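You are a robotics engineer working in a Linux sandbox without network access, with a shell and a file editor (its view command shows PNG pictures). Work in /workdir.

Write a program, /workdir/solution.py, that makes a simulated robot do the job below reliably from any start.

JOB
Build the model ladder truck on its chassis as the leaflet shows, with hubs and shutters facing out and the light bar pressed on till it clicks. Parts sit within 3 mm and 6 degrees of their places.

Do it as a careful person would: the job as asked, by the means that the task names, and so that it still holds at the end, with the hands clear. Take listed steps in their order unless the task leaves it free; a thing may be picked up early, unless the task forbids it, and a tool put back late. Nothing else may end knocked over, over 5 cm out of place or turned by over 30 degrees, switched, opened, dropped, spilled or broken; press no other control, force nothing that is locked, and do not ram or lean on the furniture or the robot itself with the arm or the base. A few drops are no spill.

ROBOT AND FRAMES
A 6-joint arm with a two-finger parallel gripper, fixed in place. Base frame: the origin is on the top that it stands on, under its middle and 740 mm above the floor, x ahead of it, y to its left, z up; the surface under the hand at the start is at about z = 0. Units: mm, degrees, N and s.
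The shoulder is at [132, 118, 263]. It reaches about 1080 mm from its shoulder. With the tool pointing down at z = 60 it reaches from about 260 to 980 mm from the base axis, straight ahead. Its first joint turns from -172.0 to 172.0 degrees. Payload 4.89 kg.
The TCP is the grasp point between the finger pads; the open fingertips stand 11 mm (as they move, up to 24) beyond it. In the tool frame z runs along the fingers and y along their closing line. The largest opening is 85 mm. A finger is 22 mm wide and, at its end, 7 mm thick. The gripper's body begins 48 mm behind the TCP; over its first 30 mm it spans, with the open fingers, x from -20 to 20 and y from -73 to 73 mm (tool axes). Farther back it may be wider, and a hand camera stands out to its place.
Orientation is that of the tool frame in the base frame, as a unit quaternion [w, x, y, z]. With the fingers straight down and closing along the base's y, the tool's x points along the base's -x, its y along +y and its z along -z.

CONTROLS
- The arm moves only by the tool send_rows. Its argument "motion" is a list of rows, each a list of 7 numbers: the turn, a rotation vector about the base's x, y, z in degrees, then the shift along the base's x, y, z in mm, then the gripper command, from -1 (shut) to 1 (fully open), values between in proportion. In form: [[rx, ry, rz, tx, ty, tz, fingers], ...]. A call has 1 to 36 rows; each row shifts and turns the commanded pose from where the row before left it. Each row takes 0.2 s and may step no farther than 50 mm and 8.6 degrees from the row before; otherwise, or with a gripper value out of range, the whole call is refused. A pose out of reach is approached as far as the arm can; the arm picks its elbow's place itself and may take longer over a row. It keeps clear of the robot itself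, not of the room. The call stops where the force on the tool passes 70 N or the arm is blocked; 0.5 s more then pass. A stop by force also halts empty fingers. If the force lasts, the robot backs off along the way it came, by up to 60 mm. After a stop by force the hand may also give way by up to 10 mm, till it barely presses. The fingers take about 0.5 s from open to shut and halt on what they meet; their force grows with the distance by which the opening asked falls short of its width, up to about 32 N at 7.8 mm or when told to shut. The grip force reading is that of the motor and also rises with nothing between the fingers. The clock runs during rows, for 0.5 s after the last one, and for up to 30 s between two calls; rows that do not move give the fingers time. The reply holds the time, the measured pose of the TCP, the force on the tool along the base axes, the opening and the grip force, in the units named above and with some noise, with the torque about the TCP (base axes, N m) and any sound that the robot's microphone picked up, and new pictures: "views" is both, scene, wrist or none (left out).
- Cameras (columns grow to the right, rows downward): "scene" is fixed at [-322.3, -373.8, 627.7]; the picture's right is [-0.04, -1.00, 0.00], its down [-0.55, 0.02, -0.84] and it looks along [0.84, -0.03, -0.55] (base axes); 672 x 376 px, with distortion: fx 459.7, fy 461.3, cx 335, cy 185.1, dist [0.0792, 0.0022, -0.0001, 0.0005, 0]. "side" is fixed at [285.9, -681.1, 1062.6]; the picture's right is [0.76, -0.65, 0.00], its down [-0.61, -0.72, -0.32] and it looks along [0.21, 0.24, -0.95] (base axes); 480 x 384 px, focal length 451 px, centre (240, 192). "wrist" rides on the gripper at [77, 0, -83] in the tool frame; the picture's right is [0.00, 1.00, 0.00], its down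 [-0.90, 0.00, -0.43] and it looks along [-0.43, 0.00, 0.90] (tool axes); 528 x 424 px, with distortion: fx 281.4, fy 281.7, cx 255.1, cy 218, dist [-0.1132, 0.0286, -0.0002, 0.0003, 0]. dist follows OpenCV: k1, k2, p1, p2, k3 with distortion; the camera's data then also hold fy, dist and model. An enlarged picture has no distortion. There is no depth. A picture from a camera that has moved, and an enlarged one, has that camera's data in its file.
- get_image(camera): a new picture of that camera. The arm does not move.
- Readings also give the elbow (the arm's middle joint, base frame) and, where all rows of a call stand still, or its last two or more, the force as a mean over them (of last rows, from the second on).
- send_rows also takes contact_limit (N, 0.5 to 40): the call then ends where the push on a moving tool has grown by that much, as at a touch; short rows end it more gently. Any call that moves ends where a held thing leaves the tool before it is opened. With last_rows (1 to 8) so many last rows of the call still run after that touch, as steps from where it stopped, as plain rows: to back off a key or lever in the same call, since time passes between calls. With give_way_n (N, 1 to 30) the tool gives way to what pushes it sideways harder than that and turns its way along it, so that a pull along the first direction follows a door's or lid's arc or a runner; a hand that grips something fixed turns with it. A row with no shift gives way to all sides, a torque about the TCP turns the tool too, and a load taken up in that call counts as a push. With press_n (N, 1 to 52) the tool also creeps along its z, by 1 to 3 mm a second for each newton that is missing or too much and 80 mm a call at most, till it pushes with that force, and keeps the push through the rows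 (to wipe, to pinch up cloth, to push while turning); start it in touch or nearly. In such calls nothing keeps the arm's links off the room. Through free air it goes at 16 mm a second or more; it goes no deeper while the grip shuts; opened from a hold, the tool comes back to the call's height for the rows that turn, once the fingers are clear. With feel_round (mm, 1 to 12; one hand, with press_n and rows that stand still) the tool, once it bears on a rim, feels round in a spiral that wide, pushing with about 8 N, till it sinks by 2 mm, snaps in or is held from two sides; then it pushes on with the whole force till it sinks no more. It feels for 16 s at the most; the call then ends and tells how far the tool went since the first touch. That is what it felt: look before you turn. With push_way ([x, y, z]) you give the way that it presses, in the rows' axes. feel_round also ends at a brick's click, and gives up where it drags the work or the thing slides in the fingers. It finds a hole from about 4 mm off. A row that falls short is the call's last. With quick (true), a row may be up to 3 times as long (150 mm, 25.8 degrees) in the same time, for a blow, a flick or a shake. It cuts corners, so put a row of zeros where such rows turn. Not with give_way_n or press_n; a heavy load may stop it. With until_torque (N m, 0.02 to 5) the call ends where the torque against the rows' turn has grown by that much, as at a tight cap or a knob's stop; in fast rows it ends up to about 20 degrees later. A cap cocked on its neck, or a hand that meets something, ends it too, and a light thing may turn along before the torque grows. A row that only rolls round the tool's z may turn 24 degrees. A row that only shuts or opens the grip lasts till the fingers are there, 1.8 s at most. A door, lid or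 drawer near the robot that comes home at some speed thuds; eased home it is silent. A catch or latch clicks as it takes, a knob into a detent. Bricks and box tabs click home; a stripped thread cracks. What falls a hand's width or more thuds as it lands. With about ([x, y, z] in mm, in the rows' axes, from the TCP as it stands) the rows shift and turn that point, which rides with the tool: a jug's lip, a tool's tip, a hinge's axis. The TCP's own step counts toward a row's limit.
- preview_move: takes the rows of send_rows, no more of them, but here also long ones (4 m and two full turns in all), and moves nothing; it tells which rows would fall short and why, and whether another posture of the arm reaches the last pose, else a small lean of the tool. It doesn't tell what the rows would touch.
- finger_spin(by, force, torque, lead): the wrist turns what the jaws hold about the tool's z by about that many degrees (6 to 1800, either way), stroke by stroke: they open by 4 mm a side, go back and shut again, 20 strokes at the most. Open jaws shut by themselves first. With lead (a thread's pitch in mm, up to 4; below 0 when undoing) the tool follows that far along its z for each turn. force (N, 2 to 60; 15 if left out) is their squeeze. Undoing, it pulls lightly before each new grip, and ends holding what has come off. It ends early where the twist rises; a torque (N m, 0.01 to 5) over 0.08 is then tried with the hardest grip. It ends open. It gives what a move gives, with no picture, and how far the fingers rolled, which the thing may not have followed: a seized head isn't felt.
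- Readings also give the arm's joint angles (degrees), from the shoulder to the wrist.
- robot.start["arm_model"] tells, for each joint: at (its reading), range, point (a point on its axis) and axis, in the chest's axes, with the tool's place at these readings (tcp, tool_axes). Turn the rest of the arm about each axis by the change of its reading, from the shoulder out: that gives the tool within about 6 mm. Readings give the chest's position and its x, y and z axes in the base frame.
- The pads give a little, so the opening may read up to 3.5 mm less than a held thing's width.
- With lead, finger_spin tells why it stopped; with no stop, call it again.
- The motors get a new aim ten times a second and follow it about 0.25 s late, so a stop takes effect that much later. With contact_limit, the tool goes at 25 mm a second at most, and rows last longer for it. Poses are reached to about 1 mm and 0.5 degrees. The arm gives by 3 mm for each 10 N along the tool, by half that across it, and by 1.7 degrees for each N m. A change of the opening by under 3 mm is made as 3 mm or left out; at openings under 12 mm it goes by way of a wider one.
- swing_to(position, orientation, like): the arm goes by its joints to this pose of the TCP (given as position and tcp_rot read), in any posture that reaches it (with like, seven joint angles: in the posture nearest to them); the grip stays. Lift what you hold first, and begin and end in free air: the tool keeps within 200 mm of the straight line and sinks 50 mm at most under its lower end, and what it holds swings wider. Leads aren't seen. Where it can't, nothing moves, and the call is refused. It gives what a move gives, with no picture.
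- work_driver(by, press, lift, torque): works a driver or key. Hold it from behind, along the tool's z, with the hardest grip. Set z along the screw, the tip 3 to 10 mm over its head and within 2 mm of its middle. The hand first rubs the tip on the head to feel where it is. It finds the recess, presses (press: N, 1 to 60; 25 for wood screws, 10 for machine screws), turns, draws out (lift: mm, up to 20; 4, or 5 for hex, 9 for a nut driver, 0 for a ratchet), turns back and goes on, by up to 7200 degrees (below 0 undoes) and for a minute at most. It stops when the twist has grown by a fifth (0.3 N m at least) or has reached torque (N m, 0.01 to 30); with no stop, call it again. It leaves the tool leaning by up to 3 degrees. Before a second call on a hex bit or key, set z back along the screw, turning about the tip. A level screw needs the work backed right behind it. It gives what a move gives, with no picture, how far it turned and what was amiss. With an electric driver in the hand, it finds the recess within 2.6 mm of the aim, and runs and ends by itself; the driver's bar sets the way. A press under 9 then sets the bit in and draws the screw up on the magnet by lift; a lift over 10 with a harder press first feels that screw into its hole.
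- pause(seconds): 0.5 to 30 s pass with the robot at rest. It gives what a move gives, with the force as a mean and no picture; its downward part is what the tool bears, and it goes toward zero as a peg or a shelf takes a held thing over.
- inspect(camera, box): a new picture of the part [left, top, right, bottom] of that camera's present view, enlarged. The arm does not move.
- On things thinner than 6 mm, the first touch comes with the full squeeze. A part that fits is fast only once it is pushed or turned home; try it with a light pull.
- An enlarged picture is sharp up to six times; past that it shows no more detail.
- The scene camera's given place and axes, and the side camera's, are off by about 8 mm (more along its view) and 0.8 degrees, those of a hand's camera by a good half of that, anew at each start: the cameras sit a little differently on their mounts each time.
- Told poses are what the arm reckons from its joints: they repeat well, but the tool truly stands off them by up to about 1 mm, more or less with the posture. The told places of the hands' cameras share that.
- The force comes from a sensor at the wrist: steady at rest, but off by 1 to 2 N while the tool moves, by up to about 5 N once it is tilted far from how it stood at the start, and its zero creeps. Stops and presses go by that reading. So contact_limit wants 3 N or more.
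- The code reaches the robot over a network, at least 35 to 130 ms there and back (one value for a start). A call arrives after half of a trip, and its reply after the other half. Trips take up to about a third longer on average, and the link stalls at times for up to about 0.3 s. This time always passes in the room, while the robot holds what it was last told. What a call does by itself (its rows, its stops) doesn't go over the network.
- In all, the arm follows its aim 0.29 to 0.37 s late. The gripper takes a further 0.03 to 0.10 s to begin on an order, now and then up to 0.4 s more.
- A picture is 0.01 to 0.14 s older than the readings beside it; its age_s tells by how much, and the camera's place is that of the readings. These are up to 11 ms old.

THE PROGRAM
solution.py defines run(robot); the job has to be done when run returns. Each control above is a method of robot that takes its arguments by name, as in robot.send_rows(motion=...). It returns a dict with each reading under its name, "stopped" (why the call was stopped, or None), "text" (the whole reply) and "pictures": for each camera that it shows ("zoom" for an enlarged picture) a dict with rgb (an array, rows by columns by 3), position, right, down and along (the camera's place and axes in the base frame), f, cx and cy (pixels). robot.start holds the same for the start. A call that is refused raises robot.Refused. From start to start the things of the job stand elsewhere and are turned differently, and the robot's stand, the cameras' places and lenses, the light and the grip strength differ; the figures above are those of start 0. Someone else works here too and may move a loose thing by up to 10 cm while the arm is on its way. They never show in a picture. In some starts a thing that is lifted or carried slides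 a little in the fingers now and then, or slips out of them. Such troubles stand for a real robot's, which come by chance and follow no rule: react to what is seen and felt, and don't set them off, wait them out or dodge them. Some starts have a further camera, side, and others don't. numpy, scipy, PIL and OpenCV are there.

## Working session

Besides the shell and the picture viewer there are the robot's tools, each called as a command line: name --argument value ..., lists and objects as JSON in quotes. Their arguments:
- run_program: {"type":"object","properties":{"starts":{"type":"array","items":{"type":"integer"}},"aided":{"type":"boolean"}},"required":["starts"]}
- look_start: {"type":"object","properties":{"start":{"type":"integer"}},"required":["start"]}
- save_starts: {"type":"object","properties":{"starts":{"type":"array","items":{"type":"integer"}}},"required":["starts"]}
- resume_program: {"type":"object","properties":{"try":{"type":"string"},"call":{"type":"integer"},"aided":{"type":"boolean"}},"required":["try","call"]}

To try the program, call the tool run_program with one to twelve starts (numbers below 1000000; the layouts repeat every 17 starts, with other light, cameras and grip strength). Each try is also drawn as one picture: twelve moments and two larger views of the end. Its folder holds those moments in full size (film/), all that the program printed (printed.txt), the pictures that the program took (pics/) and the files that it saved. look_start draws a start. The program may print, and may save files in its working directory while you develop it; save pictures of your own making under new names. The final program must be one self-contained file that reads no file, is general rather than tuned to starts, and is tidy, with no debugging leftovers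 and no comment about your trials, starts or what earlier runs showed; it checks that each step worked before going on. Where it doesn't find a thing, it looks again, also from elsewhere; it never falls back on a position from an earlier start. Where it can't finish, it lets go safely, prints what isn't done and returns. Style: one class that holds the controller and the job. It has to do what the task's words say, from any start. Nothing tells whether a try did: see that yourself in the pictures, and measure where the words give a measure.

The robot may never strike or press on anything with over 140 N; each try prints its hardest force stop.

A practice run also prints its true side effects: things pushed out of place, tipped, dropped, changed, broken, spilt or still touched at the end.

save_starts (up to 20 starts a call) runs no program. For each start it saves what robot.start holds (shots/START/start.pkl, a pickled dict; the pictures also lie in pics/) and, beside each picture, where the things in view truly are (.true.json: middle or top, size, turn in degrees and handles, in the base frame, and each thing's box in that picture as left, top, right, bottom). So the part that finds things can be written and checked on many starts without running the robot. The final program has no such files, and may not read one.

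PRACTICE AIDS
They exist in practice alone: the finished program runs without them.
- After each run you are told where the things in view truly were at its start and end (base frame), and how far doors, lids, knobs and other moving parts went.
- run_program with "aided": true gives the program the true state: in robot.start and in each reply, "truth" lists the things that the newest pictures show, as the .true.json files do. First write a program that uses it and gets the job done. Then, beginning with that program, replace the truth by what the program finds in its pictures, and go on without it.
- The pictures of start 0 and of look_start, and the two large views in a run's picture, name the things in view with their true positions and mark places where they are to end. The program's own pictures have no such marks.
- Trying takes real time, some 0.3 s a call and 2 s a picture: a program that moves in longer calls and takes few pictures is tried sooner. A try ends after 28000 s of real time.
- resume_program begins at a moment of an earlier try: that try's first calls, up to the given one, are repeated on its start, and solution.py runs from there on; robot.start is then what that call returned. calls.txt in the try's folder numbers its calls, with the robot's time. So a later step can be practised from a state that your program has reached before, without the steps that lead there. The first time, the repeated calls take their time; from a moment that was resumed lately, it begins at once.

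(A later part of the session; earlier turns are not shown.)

```bash
cd /workdir; cat dev/handle.py dev/mount.py dev/job.py
```

```text
class Part3:
    # ------------------------------------------------------------ handling

    def feel(self, goal, limit, step=1.0):
        """Go straight to the goal until something pushes back; returns how far short of it the tool stands."""
        way = unit(goal[:3, 3] - self.target[:3, 3])
        self.follow(between(self.target, goal, step, 1.0)[1:], contact_limit=limit)
        return (goal[:3, 3] - self.tool[:3, 3]) @ way

    def push(self, way, distance, limit):
        self.feel(shifted(self.target, way * distance), limit)

    def short_of(self, goal, way):
        return (goal[:3, 3] - self.tool[:3, 3]) @ way

    def approach(self, goal, way):
        """Feel along the way to the goal in stages, each of which corrects what the one before has left."""
        for left in (6.0, 2.5, 0.0):
            stage = shifted(goal, -left * way)
            if (not left or self.short_of(stage, way) > 1.5) and self.feel(stage, 6.0, 4.0 if left > 3 else 1.5) > 2.2:
                raise RuntimeError(f"the hand met something {self.short_of(goal, way):.0f} mm before its goal")

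    def rise(self, height):
        """Lift the hand, gently at first."""
        path = [raised(self.target, h) for h in [2, 5, 9, *np.arange(15, height, 14), height]]
        self.arrive(self.follow(path), path[-1])

    def holds(self, width):
        return -4.5 < self.opening - width < 2

    def pick(self, piece, move):
        """Take a measured piece, after a last look that it still lies there."""
        model, others = piece.kind.model, self.bodies(piece)
        tips = move.tool[2, 3] + move.tool[2, 2] * tip_reach(move.width) - PAD_WIDTH / 2 * abs(move.tool[2, 0])
        height = max(apply(piece.pose, model.corners)[:, 2].max() + 12, self.mat[2, 3] + STRAY_HEIGHT + 5) - tips
        self.grip = 2 * move.opening / FULL_OPENING - 1
        self.travel(raised(move.tool, height))
        view = self.photograph(middle_of(piece), model.radius + 15)
        seen = appraise([view], model, piece.pose, spread(0.2, 1, 1, 0.25), (1.2, 0.8, 0.5, 0.35), others)
        log("pick", piece.name, rated(seen), off(seen.pose, piece.pose))  # DEV
        snap("pick " + piece.name, [view], model, seen.pose, others)  # DEV
        if seen.count > 25 and seen.rating < 0.35:
            raise RuntimeError(f"the {piece.name} is not where it was")
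        goal = seen.pose @ inverse(piece.pose) @ move.tool
        piece.pose = seen.pose
        self.glide(raised(goal, height))
        self.shunned.append(goal)
        self.approach(goal, DOWNWARD)
        self.set_opening(0.0)
        log("  shut", self.opening, "of", move.width, "at", off(self.tool, goal), self.force)  # DEV
        if not (self.holds(move.width) if move.square else self.opening > 5):
            self.set_opening(move.opening)
            raise RuntimeError(f"the fingers did not get the {piece.name}")
        self.shunned.pop()
        missed = difference(inverse(self.tool) @ goal, np.eye(4)) * [0, 1, 0, 1, 0, 1]
        self.held, piece.in_hand = piece, nudged(np.eye(4), missed) @ inverse(move.grip)
        piece.width, piece.fallen = (move.width, piece.fallen) if move.square else (self.opening, True)

    def sight_hold(self, radius=0.0):
        """Measure how the held piece sits between the fingers; returns the view."""
        piece = self.held
        model = piece.kind.model
        view = self.photograph(apply(self.tool @ piece.in_hand, model.middle), max(radius, model.radius + 15))
        if not self.holds(piece.width):
            raise RuntimeError(f"the {piece.name} has left the fingers")
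        frame = inverse(view.tool)
        own = Record(**{**vars(view), "camera": frame @ view.camera})
        own.blockers = [(fingers, np.eye(4)) for fingers, _ in view.blockers]
        others = [(body, frame @ T) for body, T in self.bodies()]
        firm, loose = np.r_[np.radians([0.4, 0.7, 0.4]), 0.4, 0.4, 0.3], np.r_[np.radians([1, 10, 1]), 5, 0.5, 5]
        seen = appraise([own], model, piece.in_hand, firm, (0.8, 0.5, 0.3, 0.25), others)
        d = difference(seen.pose, piece.in_hand)  # DEV
        log("  hold", rated(seen), d[3:], np.degrees(d[:3]), self.opening)  # DEV
        if (seen.count > 60 and seen.support < 0.56) or exceeds(seen.pose, piece.in_hand, 1.0, 2.0):
            tips = np.array([0, 0, tip_reach(piece.width) - 4])
            starts = [shifted(T, (x, 0, z)) @ piece.in_hand for T in about("y", -12, 0, 12, point=tips)
                      for x, z in [(0, 0), (0, 4), (4, 0), (-4, 0)]]
            slid = max((appraise([own], model, T, loose, (2.5, 1.5, 0.8, 0.5, 0.3, 0.25), others) for T in starts),
                       key=lambda r: r.evidence)
            d = difference(slid.pose, piece.in_hand)  # DEV
            log("  slid?", rated(slid), d[3:], np.degrees(d[:3]), slid.evidence - seen.evidence)  # DEV
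            if slid.support > seen.support + 0.08 or exceeds(seen.pose, piece.in_hand, 1.5, 3.0):
                seen = slid
        snap("hold " + piece.name, [own], model, seen.pose, others)  # DEV
        piece.sure = seen.count < 25 or seen.support > 0.35
        if piece.sure:
            piece.in_hand = seen.pose
        view.blockers.append((model, view.tool @ piece.in_hand))
        return view

    def let_go(self, opening):
        piece = self.held
        piece.pose, self.held = self.tool @ piece.in_hand, None
        self.set_opening(opening)
        self.rise(50.0)

    def release(self):
        """Set down what is held wherever the hand is."""
        self.push(DOWNWARD, self.tool[2, 3] - self.mat[2, 3], 3.5)
        piece = self.held
        self.let_go(min(FULL_OPENING, piece.width + 10))
        piece.fallen = True

    def put_down(self, wish=None):
        """Lay the held piece on the mat: as wished or, failing that, at another free place."""
        piece, site = self.held, self.site()
        options = [] if wish is None else [(wish, -30.0)]
        for face in piece.kind.faces:
            for place in spare_places(piece.kind, face, site, self.tool[:3, 3]):
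                options += [(T, cost + 8 * (1 - face[2, 2])) for T, cost in releases(piece.kind, place)]
        places, price = (np.array(column) for column in zip(*options or [(np.eye(4), np.inf)]))
        tools = places @ inverse(piece.in_hand)
        cost, opening = hand_costs(raised(tools, 1.5), np.full(len(tools), piece.width), site, FINGER_PLAY, 1.2)
        usable = np.argsort(cost + price)[:min(20, np.isfinite(cost + price).sum())]
        k = next((k for k in usable if self.way_to(tools[k]) is not None), None)
        if k is None:
            raise RuntimeError(f"there is no place to lay the {piece.name} down")
        self.travel(raised(tools[k], STRAY_HEIGHT + 6))
        self.sight_hold()
        goal = places[k] @ inverse(piece.in_hand)
        self.glide(raised(goal, STRAY_HEIGHT + 6))
        self.approach(raised(goal, 10.0), DOWNWARD)
        self.push(DOWNWARD, 24.0, 3.5)
        log("put down", piece.name, k, self.short_of(goal, DOWNWARD), self.force)  # DEV
        self.let_go(opening[k])
        piece.pose = settled(piece.kind, piece.pose, self.mat[2, 3])
class Part4:
    # ------------------------------------------------------------ mounting

    def seat_of(self, step):
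        """Where a step's part belongs, going by the part that bears it."""
        host = next((p for p in self.mounted() if p.name == step.host), self.chassis)
        return host.pose @ inverse(host.step.place) @ step.place

    def way_of(self, step):
        """The direction in which a step's part goes on."""
        return self.seat_of(step)[:3, :3] @ KIT[step.name].way

    def tool_for(self, step):
        """The tool pose that seats the held piece, in that of its alike turns which suits the hand best."""
        piece = self.held
        holds = [piece.in_hand @ A for A in piece.kind.alike]
        tools = np.array([self.seat_of(step) @ inverse(T) for T in holds])
        widths = np.full(len(tools), piece.width)
        cost, _ = hand_costs(raised(tools, piece.kind.let_go + 1.5), widths, self.site(), [3.5], -0.3)
        if not np.isfinite(cost.min()):
            raise RuntimeError(f"the {piece.name} cannot be seated as it is held")
        piece.in_hand = holds[cost.argmin()]
        return tools[cost.argmin()]

    def aim(self, step, views):
        """Look at the held piece and the truck from here; returns the tool pose that seats the piece."""
        views.append(self.sight_hold(60.0))
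        if not self.held.sure:
            raise RuntimeError(f"the {step.name} sits oddly in the fingers")
        self.sight_truck(views)
        for host in (p for p in self.mounted() if p.name == step.host):
            doubt = spread(0.05, 0.4, 0.4, 0.1)
            host.pose = fit(views, host.kind.model, host.pose, doubt, (0.6, 0.4, 0.3), self.bodies(host)).pose
        return self.seat_of(step) @ inverse(self.held.in_hand)

    def stand_off(self, goal):
        """A small sideways shift that keeps the held piece off its neighbours on the way down to the goal."""
        axes = self.chassis.pose[:3, :2]
        shifts = [axes @ s for s in itertools.product((0, 1.2, -1.2, 2.2, -2.2), repeat=2)]
        bulk, things = moved(self.held.in_hand, self.held.kind.bulk), self.site().things
        gaps = [clearance(moved(np.array([raised(shifted(goal, s), h) for h in (0, 10, 20)]), bulk), things, 2.6).min()
                for s in shifts]
        return shifts[np.argmax(gaps - 0.3 * np.linalg.norm(shifts, axis=1))]

    def draw_off(self, step):
        """Take the held piece back to where it is clear of its seat, if it is on it."""
        part, way = self.held.kind, self.way_of(step)
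        offset = apply(self.tool @ self.held.in_hand, part.model.middle) - apply(self.seat_of(step), part.model.middle)
        if np.linalg.norm(offset) < part.entry + 5:
            self.glide(shifted(self.target, -way * (part.entry + 6 + offset @ way)), 2.0)

    def press(self, way, goal):
        """Press ever harder along the way until there is a click, then ease off; returns whether it clicked."""
        for force in (12, 24, 34, 44, 52):
            self.heard = ""
            self.follow([self.target] * 6, press_n=force, push_way=way.tolist())
            log("  press", force, self.short_of(goal, way), self.force, self.opening, "click" in self.heard)  # DEV
            if "click" in self.heard or self.short_of(goal, way) < 0.0:
                break
        clicked = "click" in self.heard
        for _ in range(6):
            if -self.force @ way > 3:
                self.follow(between(self.target, shifted(self.target, 0.27 * (self.force @ way) * way), 2.0, 1.0)[1:])
                log("  ease", self.short_of(goal, way), self.force)  # DEV
        return clicked

    def lower_on(self, step, views):
        """Lower the held piece on to its pegs; returns whether it went on."""
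        piece, way = self.held, self.way_of(step)
        for probe in PROBES:
            goal = shifted(self.aim(step, views), self.seat_of(step)[:3, :2] @ probe)
            gate = shifted(goal, -way * (piece.kind.entry + 1.5))
            self.approach(gate, way)
            log("  at gate", off(self.tool, gate), self.force)  # DEV
            self.feel(shifted(goal, 3 * way), 4.0)
            log("  touch, short", self.short_of(goal, way), self.force, off(self.tool, goal))  # DEV
            if piece.kind.snaps:
                piece.clicked = self.press(way, goal)
            else:
                self.push(way, self.short_of(goal, way) + 6, 8.0)
            log("  pushed, short", self.short_of(goal, way), self.force, off(self.tool, goal))  # DEV
            if piece.clicked or self.short_of(goal, way) < max(2.0, piece.kind.let_go + 0.6):
                return True
            self.draw_off(step)
            views = []
        return False

    def slide_on(self, step, views):
        """Work the held wheel on to its axle, going by pictures, as the truck slides away under a slight push."""
        part, way = self.held.kind, self.way_of(step)
        across = np.cross(way, DOWNWARD)
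        for aside, up in PROBES:
            goal = shifted(self.aim(step, views), aside * across)
            self.push(DOWNWARD, self.short_of(goal, DOWNWARD) + 5, 3.0)
            log("  base at", self.short_of(goal, DOWNWARD), self.force)  # DEV
            goal = raised(goal, np.clip(self.short_of(goal, DOWNWARD) + 0.6, -2, 2) + 0.5 * up)
            self.glide(shifted(goal, -way * (part.entry + 6)), 2.0)
            gate = shifted(goal, -way * (part.entry + 1.2))
            self.approach(gate, way)
            log("  at gate", off(self.tool, gate), self.force)  # DEV
            self.follow(helix(gate, way, 6.0, 0.7), contact_limit=7.0)
            for _ in range(3):
                short = self.short_of(self.aim(step, []), way)
                log("  short", short, self.force, off(self.tool, goal))  # DEV
                if short < 0.8:
                    return True
                if short > part.entry - 1.8:
                    break
                self.follow(helix(self.target, way, short + 0.5, 0.4), contact_limit=7.0)
            self.draw_off(step)
            self.glide(raised(self.target, 3.0))
            views = []
        return False

    def insert(self, step):
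        """Carry the held piece to its seat, put it on and let go."""
        piece, views, way = self.held, [], self.way_of(step)
        sideways = way @ DOWNWARD < 0.5
        back = -way * (piece.kind.entry + 6) - DOWNWARD * 3 * sideways
        seated = self.tool_for(step)
        self.travel(raised(shifted(seated, back), 40.0))
        goal = shifted(self.aim(step, views), back)
        goal = shifted(goal, self.stand_off(goal))
        self.glide(raised(goal, 40.0))
        self.shunned.append(seated)
        self.approach(goal, DOWNWARD)
        if not (self.slide_on if sideways else self.lower_on)(step, views):
            raise RuntimeError(f"the {piece.name} does not go on")
        self.let_go(piece.width + 7)

    def push_home(self, piece, step):
        """Push down with the fingertips on a piece that stands proud of its seat."""
        part, way = piece.kind, self.way_of(step)
        opening = 0.0 if part.snaps else max(0.0, np.ptp(part.holds[0].patch[1]) - 9)
        tip = pose((0, 0, part.model.high[2] + tip_reach(opening)))
        tools = np.array([self.seat_of(step) @ tip @ pose(rotation=turn("z", yaw) @ turn("y", lean) @ DOWN)
                          for yaw in (0, 180) for lean in (0, 10, -10)])
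        cost, _ = hand_costs(raised(tools, 2.0), np.full(len(tools), opening), self.site(piece), [0.0], -2.0)
        goal = tools[cost.argmin()]
        self.set_opening(opening)
        self.travel(raised(goal, 25.0))
        self.approach(raised(goal, 14.0), way)
        self.push(way, 38.0, 12.0)
        if part.snaps:
            piece.clicked = self.press(way, goal) or self.short_of(goal, way) < 1.0
        log("  pushed home", self.short_of(goal, way), self.force)  # DEV
        self.rise(40.0)

    def misfit(self, piece, step):
        """How far (mm, degrees) a piece is from its seat, in the nearest of its alike turns."""
        middle = pose(piece.kind.model.middle)
        return min((apart(piece.pose @ T @ middle, self.seat_of(step) @ middle) for T in piece.kind.alike), key=sum)

    def check(self, piece, step):
        """Measure a piece that has been put on; returns whether it sits in its place, the right way round."""
        part, seat = piece.kind, self.seat_of(step)
        point, radius = apply(seat, part.model.middle), max(60.0, part.model.radius + 15)
        inward = heading(self.chassis.pose[:3, 1] * (1 if step.place[1, 3] <= 0 else -1))
        views = [self.photograph(point, radius)] if apart(self.tool, seat)[0] < 120 else []
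        for yaw in (0, 45, -45):
            if self.go_look(point, inward + yaw, 50, max(185.0, 2.6 * part.model.radius), views, self.bodies(piece)):
                views.append(self.photograph(point, radius))
            if len(views) > 1:
                break
        self.sight_truck(views, [(part.model, seat)])
        seat, others = self.seat_of(step), self.bodies(piece)
        doubt, tolerances = spread(2, 2, 2, 2), (2.5, 1.5, 0.8, 0.5, 0.3)
        placed_right = appraise(views, part.model, seat, doubt, tolerances, others)
        seen = best_variant(views, part, part.mistakes, placed_right, doubt, tolerances, others)
        seen = seen if seen.evidence > placed_right.evidence + 25 else placed_right
        log("check", piece.name, rated(seen), off(seen.pose, seat))  # DEV
        snap("check " + piece.name, views, part.model, seen.pose, others)  # DEV
        piece.pose = seen.pose
        distance, angle = self.misfit(piece, step)
        if seen.rating < 0.4 or distance > 2.2 or angle > 4.0:
            return False
        piece.pose = fit(views, part.model, seen.pose, spread(0.03, 1, 0.5, 0.1), (0.5, 0.3), others, seat).pose
        return piece.clicked or not part.snaps
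class Part5:
    # ------------------------------------------------------------ the steps

    def plan(self, piece, step):
        """A way to take the piece that the arm can really follow: squarely if it can be, else roughly."""
        for _ in range(12):
            site = self.site(piece)
            move = step and plan_move(piece.kind, piece.pose, self.seat_of(step), site)
            move = move or plan_snatch(piece.kind, piece.pose, site)
            if move is None:
                break
            log("plan w%.0f+%.0f" % (move.width, move.opening - move.width), "tip", move.grip[:3, 3] + move.grip[:3, 2] * tip_reach(move.width), "dir", move.grip[:3, 2], "lean %.0f" % np.degrees(np.arccos(-move.tool[2, 2].clip(-1, 1))), "cost", move.cost, "" if move.spare is None else move.spare[2, :4], "" if move.square else "SNATCH")  # DEV
            if self.way_to(move.tool) is not None:
                return move
            self.refused.append(move.tool)
        raise RuntimeError(f"there is no way to take the {piece.name}")

    def recover(self, step):
        """After a mishap, get the hand free and empty."""
        for _ in range(4):
            try:
                if self.held and not self.holds(self.held.width):
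                    self.lose(self.held)
                if self.held:
                    self.draw_off(step)
                self.rise(50.0)
                if not self.chassis.sure:
                    self.find_truck()
                if self.held:
                    self.put_down()
                return
            except TROUBLES as trouble:
                log("  more trouble", trouble)  # DEV
                print(f"While recovering: {trouble}.")
        raise RuntimeError("the hand could not be freed")

    def next_piece(self, step):
        """The loose piece to use for a step: one that has gone astray, else the nearest to the seat."""
        seat = self.seat_of(step)
        return min((p for p in self.loose() if p.name == step.name),
                   key=lambda p: -1.0 if p.pose is None else apart(p.pose, seat)[0])

    def advance(self, piece, step, may_push):
        """Bring a piece one stage nearer to its seat; returns whether it should now be in it."""
        self.locate(piece)
        distance, angle = self.misfit(piece, step)
        if may_push and piece.kind.way[2] and distance < piece.kind.entry + 1 and angle < 8:
            self.push_home(piece, step)
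            return True
        move = self.plan(piece, step)
        self.pick(piece, move)
        self.draw_off(step)
        self.rise(35.0)
        self.sight_hold()
        if move.spare is not None or not move.square:
            self.put_down(move.spare)
            return False
        self.insert(step)
        return True

    def mount(self, step):
        """Do one step of the leaflet, trying again after mishaps."""
        self.shunned, troubles = [], 0
        for attempt in range(14):
            piece = self.next_piece(step)
            try:
                if troubles > 1 and piece.pose is not None:
                    self.search_near(middle_of(piece))
                if self.advance(piece, step, attempt % 3 < 2) and self.check(piece, step):
                    piece.step = step
                    return
                troubles = 0
            except TROUBLES as trouble:
                log("TROUBLE", trouble, *([] if isinstance(trouble, RuntimeError) else [traceback.format_exc()[-700:]]))  # DEV
                print(f"At the {step.name}: {trouble}.")
                troubles += 1
                self.recover(step)
        raise RuntimeError(f"the {step.name} could not be mounted")

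    def inspect_truck(self):
        """Look the truck over from both sides; returns the pieces that are not in their places."""
        views, T = [], self.chassis.pose
        for side, x in [(1, -75), (1, 55), (-1, 55), (-1, -75)]:
            point = apply(T, (x, 0, 60))
            if self.go_look(point, heading(side * T[:3, 1]), 48, 240.0):
                views.append(self.photograph(point, 85.0))
        self.sight_truck(views)
        doubtful = []
        for piece in self.mounted()[1:]:
            seat = self.seat_of(piece.step)
            seen = appraise(views, piece.kind.model, seat, spread(1, 1.5, 2, 1.5), (2, 1.2, 0.6, 0.4), self.bodies(piece))
            log("final", piece.name, rated(seen), off(seen.pose, seat))  # DEV
            if seen.count > 60 and (seen.rating < 0.35 or exceeds(seen.pose, seat, 2.4, 4.5)):
                doubtful.append(piece)
        snap("final", views, KIT["bell"].model, np.eye(4))  # DEV
        amiss = []
        for piece in doubtful:
            step, piece.step = piece.step, None
            if self.check(piece, step):
                piece.step = step
            else:
                amiss.append((piece, step))
        return amiss

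    def is_free(self, piece, step):
        """Whether a piece can be taken off its seat without lifting others."""
        others = np.concatenate([moved(p.pose, p.kind.bulk) for p in self.mounted()[1:]])
        return clearance(moved(shifted(self.seat_of(step), -8 * self.way_of(step)), piece.kind.bulk), others) > -1.5

    def undone(self):
        return [step for step in STEPS if not any(p.step is step for p in self.pieces)]

    def build(self):
        if self.mat is None:  # DEV
            self.get_bearings()
        for _ in range(3):
            for step in self.undone():
                checkpoint(self, step)  # DEV
                self.mount(step)
            checkpoint(self, Record(name="end"))  # DEV
            for piece, step in self.inspect_truck():
                if not self.is_free(piece, step):
                    raise RuntimeError(f"the {piece.name} is out of place under other parts")
            if not self.undone():
                return

    def stand_clear(self):
        """End with the hand empty and well above the work."""
        if self.held and self.holds(self.held.width):
            self.release()
        self.held = None
        self.set_opening(max(self.opening, 30.0))
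        self.follow(between(self.target, raised(self.target, max(10.0, 260 - self.tool[2, 3])), 20.0, 6.0)[1:])

    def work(self):
        for action in (self.build, self.stand_clear):
            try:
                action()
            except TROUBLES as trouble:
                log("FAILED", traceback.format_exc()[-500:])  # DEV
                print(f"Stopped: {trouble}.")
        missing = ", ".join(step.name for step in self.undone())
        print(f"Not mounted: {missing}." if missing else "The truck is built.")


def run(robot):
    return dev_run(robot)  # DEV
    TruckBuilder(robot).work()
```

```bash
cd /workdir; cat dev/detect.py dev/fit.py dev/arm.py
```

```text
from fit import *


# ---------------------------------------------------------------- finding parts

CELL, LEVEL, DIRECTIONS = 2.0, 3.0, 8
GROUND_LEVELS, PART_LEVELS = 44, 30


def ramp(value, low, high):
    return np.clip((value - low) / (high - low), 0, 1)


def colour_likeness(rgb):
    """How well each pixel passes for each of the kit's colours."""
    r, g, b = np.moveaxis(np.log(rgb.astype(np.float32) + 6), -1, 0)
    redder, bluer, value = r - g, b - g, rgb.max(-1).astype(np.float32)
    red = ramp(redder + bluer, 0.08, 0.3) * ramp(redder, 0.1, 0.3)
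    blue = ramp(bluer - redder, 0.4, 0.6)
    warm = ramp(-bluer, 0.17, 0.33) * ramp(redder, -0.12, 0) * (1 - red)
    green = ramp(-redder - bluer, 0.12, 0.28) * (1 - warm)
    plain = np.clip(1 - red - blue - warm - green, 0, 1)
    likeness = {BLACK: np.maximum(plain * ramp(value, 160, 85), green * ramp(value, 50, 30)),
                SILVER: plain * ramp(value, 60, 150), WHITE: plain * ramp(value, 70, 170),
                RED: red, BLUE: blue, YELLOW: warm, TAN: warm, GREY: plain * ramp(value, 260, 200),
                CHROME: ramp(value, 65, 115)}
    return np.stack([likeness[k] for k in range(COLOURS)], -1)


def colour_agreement(views, model, T, others=()):
    """The share of the model's visible surface that has its colour in the views, and a weight for that surface."""
    agreeing = area = 0.0
    for view in views:
        eye, size = view.camera[:3, 3], scale(view, apply(T, model.middle))
        corners = project(view, apply(T, model.corners))[0]
        low, high = np.maximum(corners.min(0), 1), np.minimum(corners.max(0), view.size - 2)
        if np.any(high - low < 2):
            continue
        pitch = max(1.5, np.sqrt(np.prod(high - low) / 1200))
        pixels = np.mgrid[low[0]:high[0]:pitch, low[1]:high[1]:pitch].reshape(2, -1).T
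        rays = sight(view, pixels)
        distance, face = cast(model, T, eye, rays)
        shows = distance < cast_all([*view.blockers, *others], eye, rays)
        if not shows.any():
            continue
        colour, upward = model.colour[face[shows]], model.normals[face[shows]] @ T[2, :3]
        likeness = colour_likeness(sample(view.rgb, pixels[shows]))
        own = likeness[np.arange(len(colour)), colour]
        mirrors = np.isin(colour, (SILVER, WHITE)) & (upward < 0.7)
        own = np.where(mirrors, np.maximum(own, 0.7 * (1 - likeness[:, RED]) * (1 - likeness[:, BLUE])), own)
        agreeing, area = agreeing + own.sum() * pitch ** 2 / size, area + len(own) * pitch ** 2 / size
    return agreeing / max(area, 1e-6), area


def plan_layer(views, origin, cells):
    """Colours and edge directions of what lies in one level plane, averaged over the views."""
    total = np.zeros((cells[1], cells[0], COLOURS + DIRECTIONS), np.float32)
    count = np.full(total.shape[:2], 0.3, np.float32)
    angles = np.arange(DIRECTIONS, dtype=np.float32) * np.float32(2 * np.pi / DIRECTIONS)
    for view in views:
        corners = on_level(view, np.array([(0, 0), (1, 0), (0, 1), (1, 1)]) * view.size, origin[2, 3])
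        corners = apply(inverse(origin), corners)[:, :2] / CELL
        low, high = np.maximum(corners.min(0), 0).astype(int), np.minimum(corners.max(0), cells).astype(int)
        if np.any(high - low < 4):
            continue
        grid = np.mgrid[low[0]:high[0], low[1]:high[1], :1][..., 0].T * CELL
        pixels = project(view, apply(origin, grid))[0].astype(np.float32)
        if not hasattr(view, "soft"):
            view.soft = cv2.GaussianBlur(view.rgb, (0, 0), 0.35 * CELL * scale(view, apply(origin, grid.mean((0, 1)))))
        rgb = cv2.remap(view.soft, pixels, None, cv2.INTER_LINEAR, borderMode=cv2.BORDER_REPLICATE)
        tone = np.sqrt(rgb.astype(np.float32) + 8) * 16
        gx, gy = (cv2.Sobel(tone, -1, dx, 1 - dx, scale=1 / 8) for dx in (1, 0))
        along, cross, power = (np.sum(t, 2, keepdims=True) for t in (gx * gx - gy * gy, 2 * gx * gy, gx * gx + gy * gy))
        edges = np.maximum(along * np.cos(angles) + cross * np.sin(angles), 0) / (power + 14.0 ** 2)
        seen = inside(view, pixels, 3)
        window = np.s_[low[1]:high[1], low[0]:high[0]]
        total[window] += np.concatenate([colour_likeness(rgb), edges ** 2], 2) * seen[..., None]
        count[window] += seen
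    return np.moveaxis(total * (255 / count[..., None]), 2, 0).astype(np.uint8)


def make_plan(views, frame, low, high, supports):
    """A stack of level plans over a rectangle of the frame; 'supports' are the boxes that things can lie on."""
    margin = 160.0
    origin = frame @ pose((*np.subtract(low, margin), -MAT_SIZE[2]))
    cells = ((np.subtract(high, low) + 2 * margin) / CELL).astype(int)
    first = int(margin / CELL)
    spots = np.mgrid[first:cells[0] - first:2, first:cells[1] - first:2].reshape(2, -1).T
    points = apply(origin, np.c_[spots * CELL, np.zeros(len(spots))])
    heights = np.zeros((2, len(spots)))
    for support, (height, rim) in itertools.product(supports, zip(heights, (-15, 25))):
        over = np.all(np.abs((points - support[0]) @ support[2:4].T) < support[1, :2] + rim, 1)
        height[over] = np.maximum(height[over], support[0, 2] + support[1, 2] - origin[2, 3])
    either = heights[0] != heights[1]
    spots, ground = np.vstack([spots, spots[either]]), np.round(np.r_[heights[0], heights[1, either]] / LEVEL).astype(int)
    levels = GROUND_LEVELS + PART_LEVELS
    return Record(views=views, frame=frame, origin=origin, cells=cells, spots=spots, ground=ground, filled=np.zeros(levels, bool),
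                  layers=np.zeros((levels, COLOURS + DIRECTIONS, cells[1], cells[0]), np.uint8))


def resting(model, face):
    """The model's pose when it lies on a level plane, turned by 'face', with its middle over the origin."""
    middle = face @ model.middle
    return pose((-middle[0], -middle[1], -(model.corners @ face[2]).min()), face)


def settled(part, T, height):
    """T as the part comes to rest on a level plane, rolling downhill from how it stands."""
    spokes, up = part.model.middle - part.model.corners, T[2, :3]
    steps = 0.03 * np.vstack([np.zeros(3), directions(300)])
    for _ in range(80):
        options = unit(up + steps)
        up = options[(spokes @ options.T).max(0).argmin()]
    face = max(FACES, key=lambda f: f[2] @ up)[2]
    level = nudged(T, np.r_[turn_between(T[:3, :3] @ (face if face @ up > 0.995 else up), -DOWNWARD), 0, 0, 0])
    level = shifted(level, apply(T, part.model.middle) - apply(level, part.model.middle))
    return raised(level, height - apply(level, part.model.corners)[:, 2].min())


def laid_flat(part, T, height):
    """T set squarely down on the level plane that it nearly lies on, or None."""
    level = settled(part, T, height)
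    rise = apply(T, part.model.middle)[2] - apply(level, part.model.middle)[2]
    squarely = np.abs(level[2, :3]).max() > 0.9999
    return level if squarely and abs(rise) < 1.5 and apart(T, level)[1] < 70 / part.model.radius + 1 else None


def top_pattern(model, T):
    """Points to test for a model seen from above: on its surface, just beside it and on its edges."""
    eye, random = np.array([0.0, 0.0, 4000.0]), np.random.default_rng(0)
    xy = np.arange(-model.radius - 8, model.radius + 8, 1.0)
    grid = np.stack([*np.meshgrid(xy, xy), np.zeros((len(xy),) * 2)], -1)
    rays = unit(grid.reshape(-1, 3) - eye)
    distance, face = (a.reshape(grid.shape[:2]) for a in cast(model, T, eye, rays))
    grid[..., 2] = np.where(face >= 0, eye[2] + np.minimum(distance, 1e5) * rays[:, 2].reshape(face.shape), 0)
    away, nearest = ndimage.distance_transform_edt(face < 0, return_indices=True)
    grid[..., 2], colour = grid[..., 2][tuple(nearest)], model.colour[face[tuple(nearest)]]
    share = np.where(face >= 0, np.bincount(colour[face >= 0])[colour] ** -0.5, 0).ravel()
    on = random.choice(share.size, 70, p=share / share.sum())
    beside = random.choice(np.flatnonzero((away > 2.5) & (away < 6)), 40)
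    above = Record(camera=pose(eye, np.diag([1.0, -1.0, -1.0])), f=16000.0, centre=np.full(2, 800.0),
                   size=np.full(2, 1600), blockers=[])
    edges = visible_edges(above, model, T, 3)
    on_edge = random.choice(len(edges.local), 140)
    grid, colour = grid.reshape(-1, 3), colour.ravel()
    wire = apply(T, wireframe(model))
    wire = wire[np.argsort(wire[:, 2])]
    under = wire[np.unique(np.round(wire[:, :2] / max(4.0, model.radius / 7)), axis=0, return_index=True)[1]]
    return Record(pose=T, under=under, points=np.vstack([grid[on], grid[beside], apply(T, edges.local[on_edge])]),
                  colour=np.r_[colour[on], colour[beside]], normal=-heading(edges.normal[on_edge].T),
                  weight=np.r_[np.full(70, 0.45 / 70), np.full(40, -0.25 / 40), np.full(140, 0.8 / 140)] / 255)


def pattern_scores(plan, pattern, spots, ground, yaw, stride):
    """How well a pattern, thinned out by 'stride', agrees with the plan at each spot."""
    direction = np.round((pattern.normal + yaw) * DIRECTIONS / 180).astype(int) % DIRECTIONS
    channel = np.r_[pattern.colour, COLOURS + direction][::stride]
    x, y, z = np.round(pattern.points[::stride] @ turn("z", yaw).T / [CELL, CELL, LEVEL]).astype(int).T
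    z = np.minimum(z, PART_LEVELS - 1)
    for level in np.unique(np.unique(ground)[:, None] + np.unique(z)):
        if not plan.filled[level]:
            plan.layers[level] = plan_layer(plan.views, raised(plan.origin, level * LEVEL), plan.cells)
            plan.filled[level] = True
    a, b, c, _ = plan.layers.strides
    index = (ground * a + spots[:, 1] * c + spots[:, 0])[:, None] + (z * a + channel * b + y * c + x)
    return plan.layers.ravel().take(index, mode="clip").astype(np.float32) @ pattern.weight[::stride].astype(np.float32)


def yaw_step(model):
    return np.clip(np.degrees(5.0 / model.radius), 3.0, 10.0)


def refined(plan, pattern, spot, ground, yaws):
    """The best score of a pattern close to a spot, and its pose there."""
    spots = spot + np.mgrid[-3:4, -3:4].reshape(2, -1).T
    scores = np.array([pattern_scores(plan, pattern, spots, np.full(len(spots), ground), yaw, 1) for yaw in yaws])
    i, j = np.unravel_index(scores.argmax(), scores.shape)
    return scores[i, j], plan.origin @ pose((*spots[j] * CELL, ground * LEVEL), turn("z", yaws[i])) @ pattern.pose


def search_upright(plan, part, known, count):
    """The likeliest poses of a part that stands upright, outside the known pieces."""
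    model = part.model
    pattern, step = top_pattern(model, resting(model, np.eye(3))), yaw_step(model)
    yaws = np.arange(0, 360, step)
    coarse = np.array([pattern_scores(plan, pattern, plan.spots, plan.ground, yaw, 2) for yaw in yaws])
    best, found, kept = coarse.max(0), [], []
    middles = apply(plan.origin, np.c_[plan.spots * CELL, plan.ground * LEVEL + apply(pattern.pose, model.middle)[2]])
    for block in (b for p in known for b in moved(p.pose, p.kind.bulk)):
        best[np.all(np.abs((middles - block[0]) @ block[2:].T) < block[1] + 4, 1)] = -1
    for _ in range(8 * count):
        k = best.argmax()
        best[(np.abs(plan.spots - plan.spots[k]).max(1) <= 3) & (plan.ground == plan.ground[k])] = -1
        turns = yaws[coarse[:, k].argmax()] + np.add.outer(np.arange(4) * 90, np.arange(-3, 4) * step / 3).ravel()
        found.append(refined(plan, pattern, plan.spots[k], plan.ground[k], turns))
    for _, place in sorted(found, key=lambda entry: -entry[0]):
        if all(np.linalg.norm(apply(place, model.middle) - apply(other, model.middle)) > 8 for other in kept):
            kept.append(place)
    return kept[:count]


def relief_of(plan, known):
    """The height of the mat and the known pieces over the plan's cells: as it is, and with its rims worn off."""
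    solids = [apply(inverse(plan.origin) @ p.pose, s.corners) for p in known for s in p.kind.model.solids]
    solids.append(apply(inverse(plan.origin) @ plan.frame, box(*MAT_SIZE[:2] / 2, (-MAT_SIZE[2], 0), 0).corners))
    relief = np.zeros(plan.cells[::-1], np.float32)
    for corners in sorted(solids, key=lambda c: c[:, 2].max()):
        outline = cv2.convexHull(np.round(corners[:, :2] / CELL).astype(np.int32))
        cv2.fillConvexPoly(relief, outline, float(corners[:, 2].max()))
    return relief, cv2.erode(relief, np.ones((5, 5)))


def fallen_scores(plan, pattern, spots, reliefs, step):
    """For each spot, the best score of a pattern that is lowered on to the reliefs, with its ground and yaw."""
    best = np.full((3, len(spots)), -1.0)
    for yaw, relief in itertools.product(np.arange(0, 360, step), reliefs):
        x, y, _ = np.round(pattern.under @ turn("z", yaw).T / CELL).astype(int).T
        heights = relief.ravel().take((spots @ [1, plan.cells[0]])[:, None] + y * plan.cells[0] + x, mode="clip")
        ground = np.round((heights - pattern.under[:, 2]).max(1) / LEVEL).astype(int).clip(0, GROUND_LEVELS - 1)
        score = pattern_scores(plan, pattern, spots, ground, yaw, 2)
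        best = np.where(score > best[0], [score, ground, np.full(len(spots), yaw)], best)
    return best


def search_fallen(plan, part, known, count):
    """The likeliest poses of a part that may lie any way up, on or against the known pieces."""
    model, step, reliefs = part.model, yaw_step(part.model), relief_of(plan, known)
    slanted = [cv2.Rodrigues(turn_between(up, -DOWNWARD))[0] for up in directions(170)]
    faces = [R for R in distinct([*part.faces, *slanted], part.alike) if np.ptp(model.corners @ R[2]) < 125]
    patterns = [top_pattern(model, resting(model, R)) for R in faces]
    spots = np.unique(plan.spots, axis=0)
    promise = np.max([fallen_scores(plan, p, spots, reliefs[1:], 1.5 * step)[0] for p in patterns[:len(part.faces)]], 0)
    promise_map = np.zeros(plan.cells, np.float32)
    promise_map[tuple(spots.T)] = promise
    spots = spots[np.argsort(-cv2.dilate(promise_map, np.ones((5, 5)))[tuple(spots.T)] - 0.3 * promise)[:350]]
    found, kept = [], []
    for rank, pattern in enumerate(patterns):
        score, ground, yaw = fallen_scores(plan, pattern, spots, reliefs, step)
        for _ in range(3):
            k = score.argmax()
            value, place = refined(plan, pattern, spots[k], int(ground[k]), yaw[k] + np.arange(-2, 3) * step / 2.5)
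            found.append((value + 0.05 * (rank < len(part.faces)), place))
            score[np.abs(spots - spots[k]).max(1) < 8] = -1
    for _, place in sorted(found, key=lambda entry: -entry[0]):
        middle = apply(place, model.middle)
        if sum(np.linalg.norm(middle - apply(other, model.middle)) < 15 for other in kept) < count / 3:
            kept.append(place)
    return kept[:count]


def alike_apart(part, A, B, distance, angle):
    """Whether two poses of a part differ, in whichever of its alike turns."""
    middle = pose(part.model.middle)
    return all(exceeds(A @ middle, B @ T @ middle, distance, angle) for T in part.alike)


def appraise(views, model, T, doubt, tolerances, others=(), expected=None):
    """Fit the model and rate it by its edges and colours; 'evidence' grows with what is seen of it."""
    result = fit(views, model, T, doubt, tolerances, others, expected)
    result.colour, area = colour_agreement(views, model, result.pose, others)
    result.rating = result.support * result.colour
    result.evidence = result.count * (result.support - 0.5) + area * (result.colour - 0.5) / 20
    return result


def best_variant(views, part, variants, first, doubt, tolerances, others=()):
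    """The best of a fitted pose and the poses that it is easily mistaken for; 'lead' is by how much."""
    results = [first] + [appraise(views, part.model, first.pose @ T, doubt, tolerances, others) for T in variants]
    best = max(results, key=lambda r: r.evidence)
    rivals = [r.evidence for r in results if alike_apart(part, r.pose, best.pose, 4, 20)]
    best.lead = best.evidence - max(rivals, default=-np.inf)
    return best


def views_of(views, point, count):
    """The views that show a point nearest to their middle."""
    off = [np.abs(project(v, point)[0] / v.size - 0.5).max() for v in views]
    return [views[k] for k in np.argsort(off)[:count] if off[k] < 0.55]


def detect(plan, part, known, barred, fallen):
    """Rated poses of a part in the plan, the best first, that keep out of the known pieces and barred boxes."""
    taken = np.concatenate([barred, *[moved(p.pose, p.kind.bulk) for p in known if not fallen or p.name != "cab shell"]])
    others, results = [(p.kind.model, p.pose) for p in known], []
    doubt, tolerances = (spread(12, 10, 5, 6), (4, 2.5, 1.5, 1.0, 0.8)) if fallen else (spread(4, 4, 4, 3), (2.5, 1.5, 0.8))
    for T in search_fallen(plan, part, known, 45) if fallen else search_upright(plan, part, known, 5):
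        views = views_of(plan.views, apply(T, part.model.middle), 5 if fallen else 4)
        result = appraise(views, part.model, T, doubt, tolerances, others)
        if result.support > 0.5 and not fallen:
            result = best_variant(views, part, part.mistakes, result, doubt, tolerances, others)
        if clearance(moved(result.pose, part.bulk), taken) > (-5 if fallen else -3):
            results.append(result)
    kept = []
    for result in sorted(results, key=lambda r: -r.rating):
        if all(alike_apart(part, result.pose, other.pose, 5, 20) for other in kept):
            kept.append(result)
    return kept


def on_level(view, pixels, height):
    """Where the rays through pixels meet a level plane."""
    rays, eye = sight(view, pixels), view.camera[:3, 3]
    return eye + rays * ((height - eye[2]) / np.minimum(rays[..., 2:], -1e-3))


def is_green(rgb):
    r, g, b = np.moveaxis(rgb.astype(np.float32) + 5, -1, 0)
    return (g * g > 1.22 * r * b) & (g > np.maximum(r, b))


def find_mat(views, height, cell):
    """Pose of the green mat's top, with x along its length, or None."""
    count = int(3000 / cell)
    plan = np.zeros((count, count), np.uint8)
    for view in views:
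        green = cv2.morphologyEx(is_green(cv2.GaussianBlur(view.rgb, (0, 0), 1)).astype(np.uint8),
                                 cv2.MORPH_OPEN, np.ones((3, 3)))
        points = on_level(view, np.argwhere(green)[:, ::-1], height)[:, :2]
        cells = (points[np.linalg.norm(points, axis=1) < 1400] / cell + count / 2).astype(int)
        plan[cells[:, 1], cells[:, 0]] = 1
    plan = cv2.morphologyEx(plan, cv2.MORPH_CLOSE, np.ones((3, 3)))
    plan = cv2.morphologyEx(plan, cv2.MORPH_OPEN, np.ones((3, 3)))
    labels = cv2.connectedComponents(cv2.dilate(plan, np.ones((int(120 / cell),) * 2)))[1] * plan
    if not labels.any():
        return None
    cells = np.argwhere(labels == np.bincount(labels[labels > 0]).argmax())[:, ::-1]
    middle, size, angle = cv2.minAreaRect(((cells + 0.5 - count / 2) * cell).astype(np.float32))
    angle += 90 * (size[1] > size[0])
    angle += 180 * (abs(wrapped(angle - heading(middle))) > 90)
    return pose((*middle, height), turn("z", angle))
from arm import *


def spread(tilt, yaw, across, height):
    """How far a pose may be off: degrees about and millimetres along the horizontal and the vertical."""
    return np.r_[np.radians([tilt, tilt, yaw]), across, across, height]


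def scale(view, point):
    """Pixels per millimetre at a point."""
    return view.f / max(project(view, point)[1], 20.0)


def matches_for(views, model, T, tolerance, others):
    found = []
    for view in views:
        pixels = max(0.7, tolerance * scale(view, apply(T, model.middle)))
        match = match_edges(view, model, T, int(2.5 * pixels + 2), 6, others)
        match.tolerance, match.floor = pixels, max(pixels, 0.5 * scale(view, apply(T, model.middle)))
        if len(match.local):
            found.append(match)
    return found


def fit(views, model, T, doubt, tolerances, others=(), expected=None):
    """Move the model from T onto the edges in the views; 'doubt' is the spread about the expected pose."""
    expected = T if expected is None else expected
    for tolerance in tolerances:
        matches = matches_for(views, model, T, tolerance, others)
        for _ in range(4):
            H, b = np.diag(doubt ** -2.0), difference(expected, T) / doubt ** 2
            for match in matches:
                points = apply(T, match.local)
                error, weight, gradient = edge_errors(match, points, match.tolerance)
                J = np.c_[np.cross(points - T[:3, 3], gradient), gradient]
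                weight = weight / (4 * match.floor ** 2)
                H, b = H + J.T @ (J * weight[:, None]), b + J.T @ (weight * error)
            T = nudged(T, np.linalg.solve(H, b))
    weights = np.concatenate([[]] + [edge_errors(m, apply(T, m.local), m.tolerance)[1] for m in matches])
    return Record(pose=squared(T), doubt=np.sqrt(np.diag(np.linalg.inv(H))), count=len(weights),
                  support=weights.sum() / (len(weights) + 5))


def calibrate(stations, model, T):
    """The camera's true place on its mount, and the model's pose, from groups of views taken round it."""
    mount, wobble = np.eye(4), np.zeros((len(stations), 6))
    doubt = np.r_[spread(0.3, 5, 20, 10), spread(0.6, 0.6, 5, 6), np.tile(spread(0.03, 0.03, 0.3, 0.3), len(stations))]
    first = T
    for tolerance in (8, 6, 4, 3, 2, 1.4, 1, 0.7, 0.5, 0.35):
        groups = [matches_for(views, model, T, tolerance, ()) for views in stations]
        for _ in range(3):
            H = np.diag(doubt ** -2.0)
            b = -np.r_[difference(T, first), difference(mount, np.eye(4)), wobble.ravel()] / doubt ** 2
            for k, matches in enumerate(groups):
                for match in matches:
                    points, camera = apply(T, match.local), match.view.camera
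                    error, weight, gradient = edge_errors(match, points, match.tolerance)
                    own = -np.c_[np.cross(points - camera[:3, 3], gradient), gradient]
                    J = np.zeros((len(error), len(doubt)))
                    J[:, :6] = np.c_[np.cross(points - T[:3, 3], gradient), gradient]
                    J[:, 6:12] = np.c_[own[:, :3] @ match.view.told[:3, :3], own[:, 3:] @ match.view.told[:3, :3]]
                    J[:, 12 + 6 * k:18 + 6 * k] = own
                    weight = weight / (4 * match.tolerance ** 2)
                    H, b = H + J.T @ (J * weight[:, None]), b + J.T @ (weight * error)
            step = np.linalg.solve(H, b)
            T, mount, wobble = nudged(T, step[:6]), nudged(mount, step[6:12]), wobble + step[12:].reshape(-1, 6)
            for views, off in zip(stations, wobble):
                for view in views:
                    view.camera = nudged(view.told @ mount, off)
    return mount, squared(T)
from kit import *


# ---------------------------------------------------------------- the arm and its hand

DOWN = np.diag([-1.0, 1.0, -1.0])
DOWNWARD = np.array([0.0, 0.0, -1.0])
FULL_OPENING = 85.0
BASE_AXIS, SHOULDER_HEIGHT, ARM_OFFSET = np.array([60.0, 0.0, 0.0]), 263.0, 134.0
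ARM_LENGTH, WRIST_LINK, TOOL_LENGTH, ROLL_LIMIT = 817.0, 100.0, 242.0, 173.0


def tip_reach(opening):
    """How far the fingertips stand beyond the TCP."""
    return np.interp(opening, [0, 14, 30, 44, 58, 70, 85], [24.2, 24.4, 23.6, 22.1, 19.6, 16.3, 11.1])


def wrist_of(T):
    """The wrist's place, from the first joint's axis, for one tool pose or a stack of them."""
    return T[..., :3, 3] - TOOL_LENGTH * T[..., :3, 2] - BASE_AXIS


def cramped(T, refused):
    """A cost for having the wrist near the robot's body; inf near a pose that the arm has refused."""
    wrist = wrist_of(T)
    cost = (np.maximum(340 - np.hypot(wrist[..., 0], wrist[..., 1]), 0) / 50) ** 2
    for other in refused:
        cost = np.where(np.linalg.norm(wrist - wrist_of(other), axis=-1) < 35, np.inf, cost)
    return cost


def posture(T):
    """Reach to spare (mm), first and last joint angle (degrees) for one tool pose or a stack of them."""
    z, wrist = T[..., :3, 2], wrist_of(T)
    radius = np.hypot(wrist[..., 0], wrist[..., 1])
    swing = np.arctan2(wrist[..., 1], wrist[..., 0]) - np.arcsin(ARM_OFFSET / np.maximum(radius, ARM_OFFSET))
    forward = np.stack([np.cos(swing), np.sin(swing), np.zeros_like(swing)], -1)
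    link = unit(np.cross(z, np.cross([0, 0, 1], forward)))
    joint = wrist - WRIST_LINK * link
    out = np.sum(joint * forward, -1)
    spare = np.minimum(ARM_LENGTH - np.hypot(out, joint[..., 2] - SHOULDER_HEIGHT), out - 70)
    roll = np.arctan2(np.sum(np.cross(-link, T[..., :3, 0]) * z, -1), np.sum(-link * T[..., :3, 0], -1))
    return spare, np.degrees(swing), np.degrees(roll)


def reachable(T, spare=4.0):
    left, _, roll = posture(T)
    return (left > spare) & (np.abs(roll) < ROLL_LIMIT)


def lean_and_yaw(T):
    """The tool's lean (a rotation vector) and its yaw, counted on as the wrist joint does."""
    lean = turn_between(DOWNWARD, T[:3, 2])
    yaw = heading(cv2.Rodrigues(lean)[0].T @ -T[:3, 0])
    _, swing, roll = posture(T)
    return lean, swing - roll + wrapped(yaw - swing + roll)


def between(A, B, step, angle):
    """Poses from A to B, both included, along a straight line and within the wrist's range."""
    (lean_a, yaw_a), (lean_b, yaw_b) = lean_and_yaw(A), lean_and_yaw(B)
    turning = abs(yaw_b - yaw_a) + np.degrees(np.linalg.norm(lean_b - lean_a))
    count = int(max(1, np.ceil(apart(A, B)[0] / step), np.ceil(turning / angle)))
    return np.array([pose(A[:3, 3] + s * (B[:3, 3] - A[:3, 3]), cv2.Rodrigues(lean_a + s * (lean_b - lean_a))[0]
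                          @ turn("z", yaw_a + s * (yaw_b - yaw_a)) @ DOWN) for s in np.linspace(0, 1, count + 1)])


def helix(start, way, length, radius):
    """Poses that advance along a direction while circling about it, and end on its line."""
    count = int(np.ceil(length / 0.3))
    aside = radius * unit(np.cross(way, [0.3, 0.5, 0.8]))
    return [shifted(start, way * length * k / count + turn(way, 60 * k) @ aside * (k < count))
            for k in range(1, count + 1)]


def steps_along(path):
    """The turns (degrees) and shifts from each pose of a path to the next."""
    steps = [difference(B, A) for A, B in zip(path, path[1:])]
    return [[*np.degrees(s[:3]).tolist(), *s[3:].tolist()] for s in steps]


def finger_extents(narrow, wide, margin=0.0):
    """The room that the fingers take between two openings."""
    inner, tip = narrow / 2 - margin, tip_reach(narrow) + margin
    return [(half + margin, (k * inner, k * (wide / 2 + thick + margin)), (tip - high, tip - low))
            for k in SIDES for half, thick, low, high in [(11, 7.5, 0, 20), (11, 13, 20, 37), (17, 32, 37, 62)]]


def hand_bulk(narrow, wide):
    """The fingers, gripper body, camera and wrist, in the tool frame."""
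    return blocks(*finger_extents(narrow, wide), (20, 73, (-78, tip_reach(narrow) - 60)), (38, 45, (-150, -70)),
                  ((30, 100), 18, (-115, -76)), ((-58, -30), 20, (-105, -60)), (55, 55, (-300, -150)))


def finger_shape(opening):
    return shape(*[box(*e, BLACK) for e in finger_extents(opening, opening, 0.8)])


# ---------------------------------------------------------------- clearances

def moved(T, boxes):
    """Boxes carried by a pose, or by each of a stack of poses."""
    result = boxes @ np.swapaxes(T[..., None, :3, :3], -1, -2)
    result[..., 0, :] += T[..., None, :3, 3]
    result[..., 1, :] = boxes[..., 1, :]
    return result


def box_gaps(a, b):
    """Separation of paired boxes, negative where they overlap."""
    R = a[:, 2:] @ np.swapaxes(b[:, 2:], 1, 2)
    t = np.einsum("nij,nj->ni", a[:, 2:], b[:, 0] - a[:, 0])
    edges = np.cross(np.eye(3)[:, None], np.swapaxes(R, 1, 2)[:, None]).reshape(-1, 9, 3)
    axes = np.concatenate([np.broadcast_to(np.eye(3), R.shape), np.swapaxes(R, 1, 2), edges], 1)
    length = np.linalg.norm(axes, axis=2)
    gap = (np.abs(axes @ t[..., None]) - np.abs(axes) @ a[:, 1, :, None] - np.abs(axes @ R) @ b[:, 1, :, None])[..., 0]
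    return np.where(length > 0.05, gap / np.maximum(length, 0.05), -np.inf).max(1)


def clearance(boxes, obstacles, enough=20.0):
    """The least gap, up to 'enough', between each set of boxes in a stack and the obstacles."""
    flat = boxes.reshape(-1, 5, 3)
    least = np.full(len(flat), float(enough))
    radius = np.linalg.norm(flat[:, 1], axis=1)
    for obstacle in obstacles:
        outside = np.maximum(np.abs((flat[:, 0] - obstacle[0]) @ obstacle[2:].T) - obstacle[1], 0)
        near = np.flatnonzero(np.linalg.norm(outside, axis=1) - radius < least)
        if len(near):
            least[near] = np.minimum(least[near], box_gaps(flat[near], np.broadcast_to(obstacle, (len(near), 5, 3))))
    return least.reshape(boxes.shape[:-2]).min(-1)


def raised(T, height):
    result = np.array(T)
    result[..., 2, 3] += height
    return result
```

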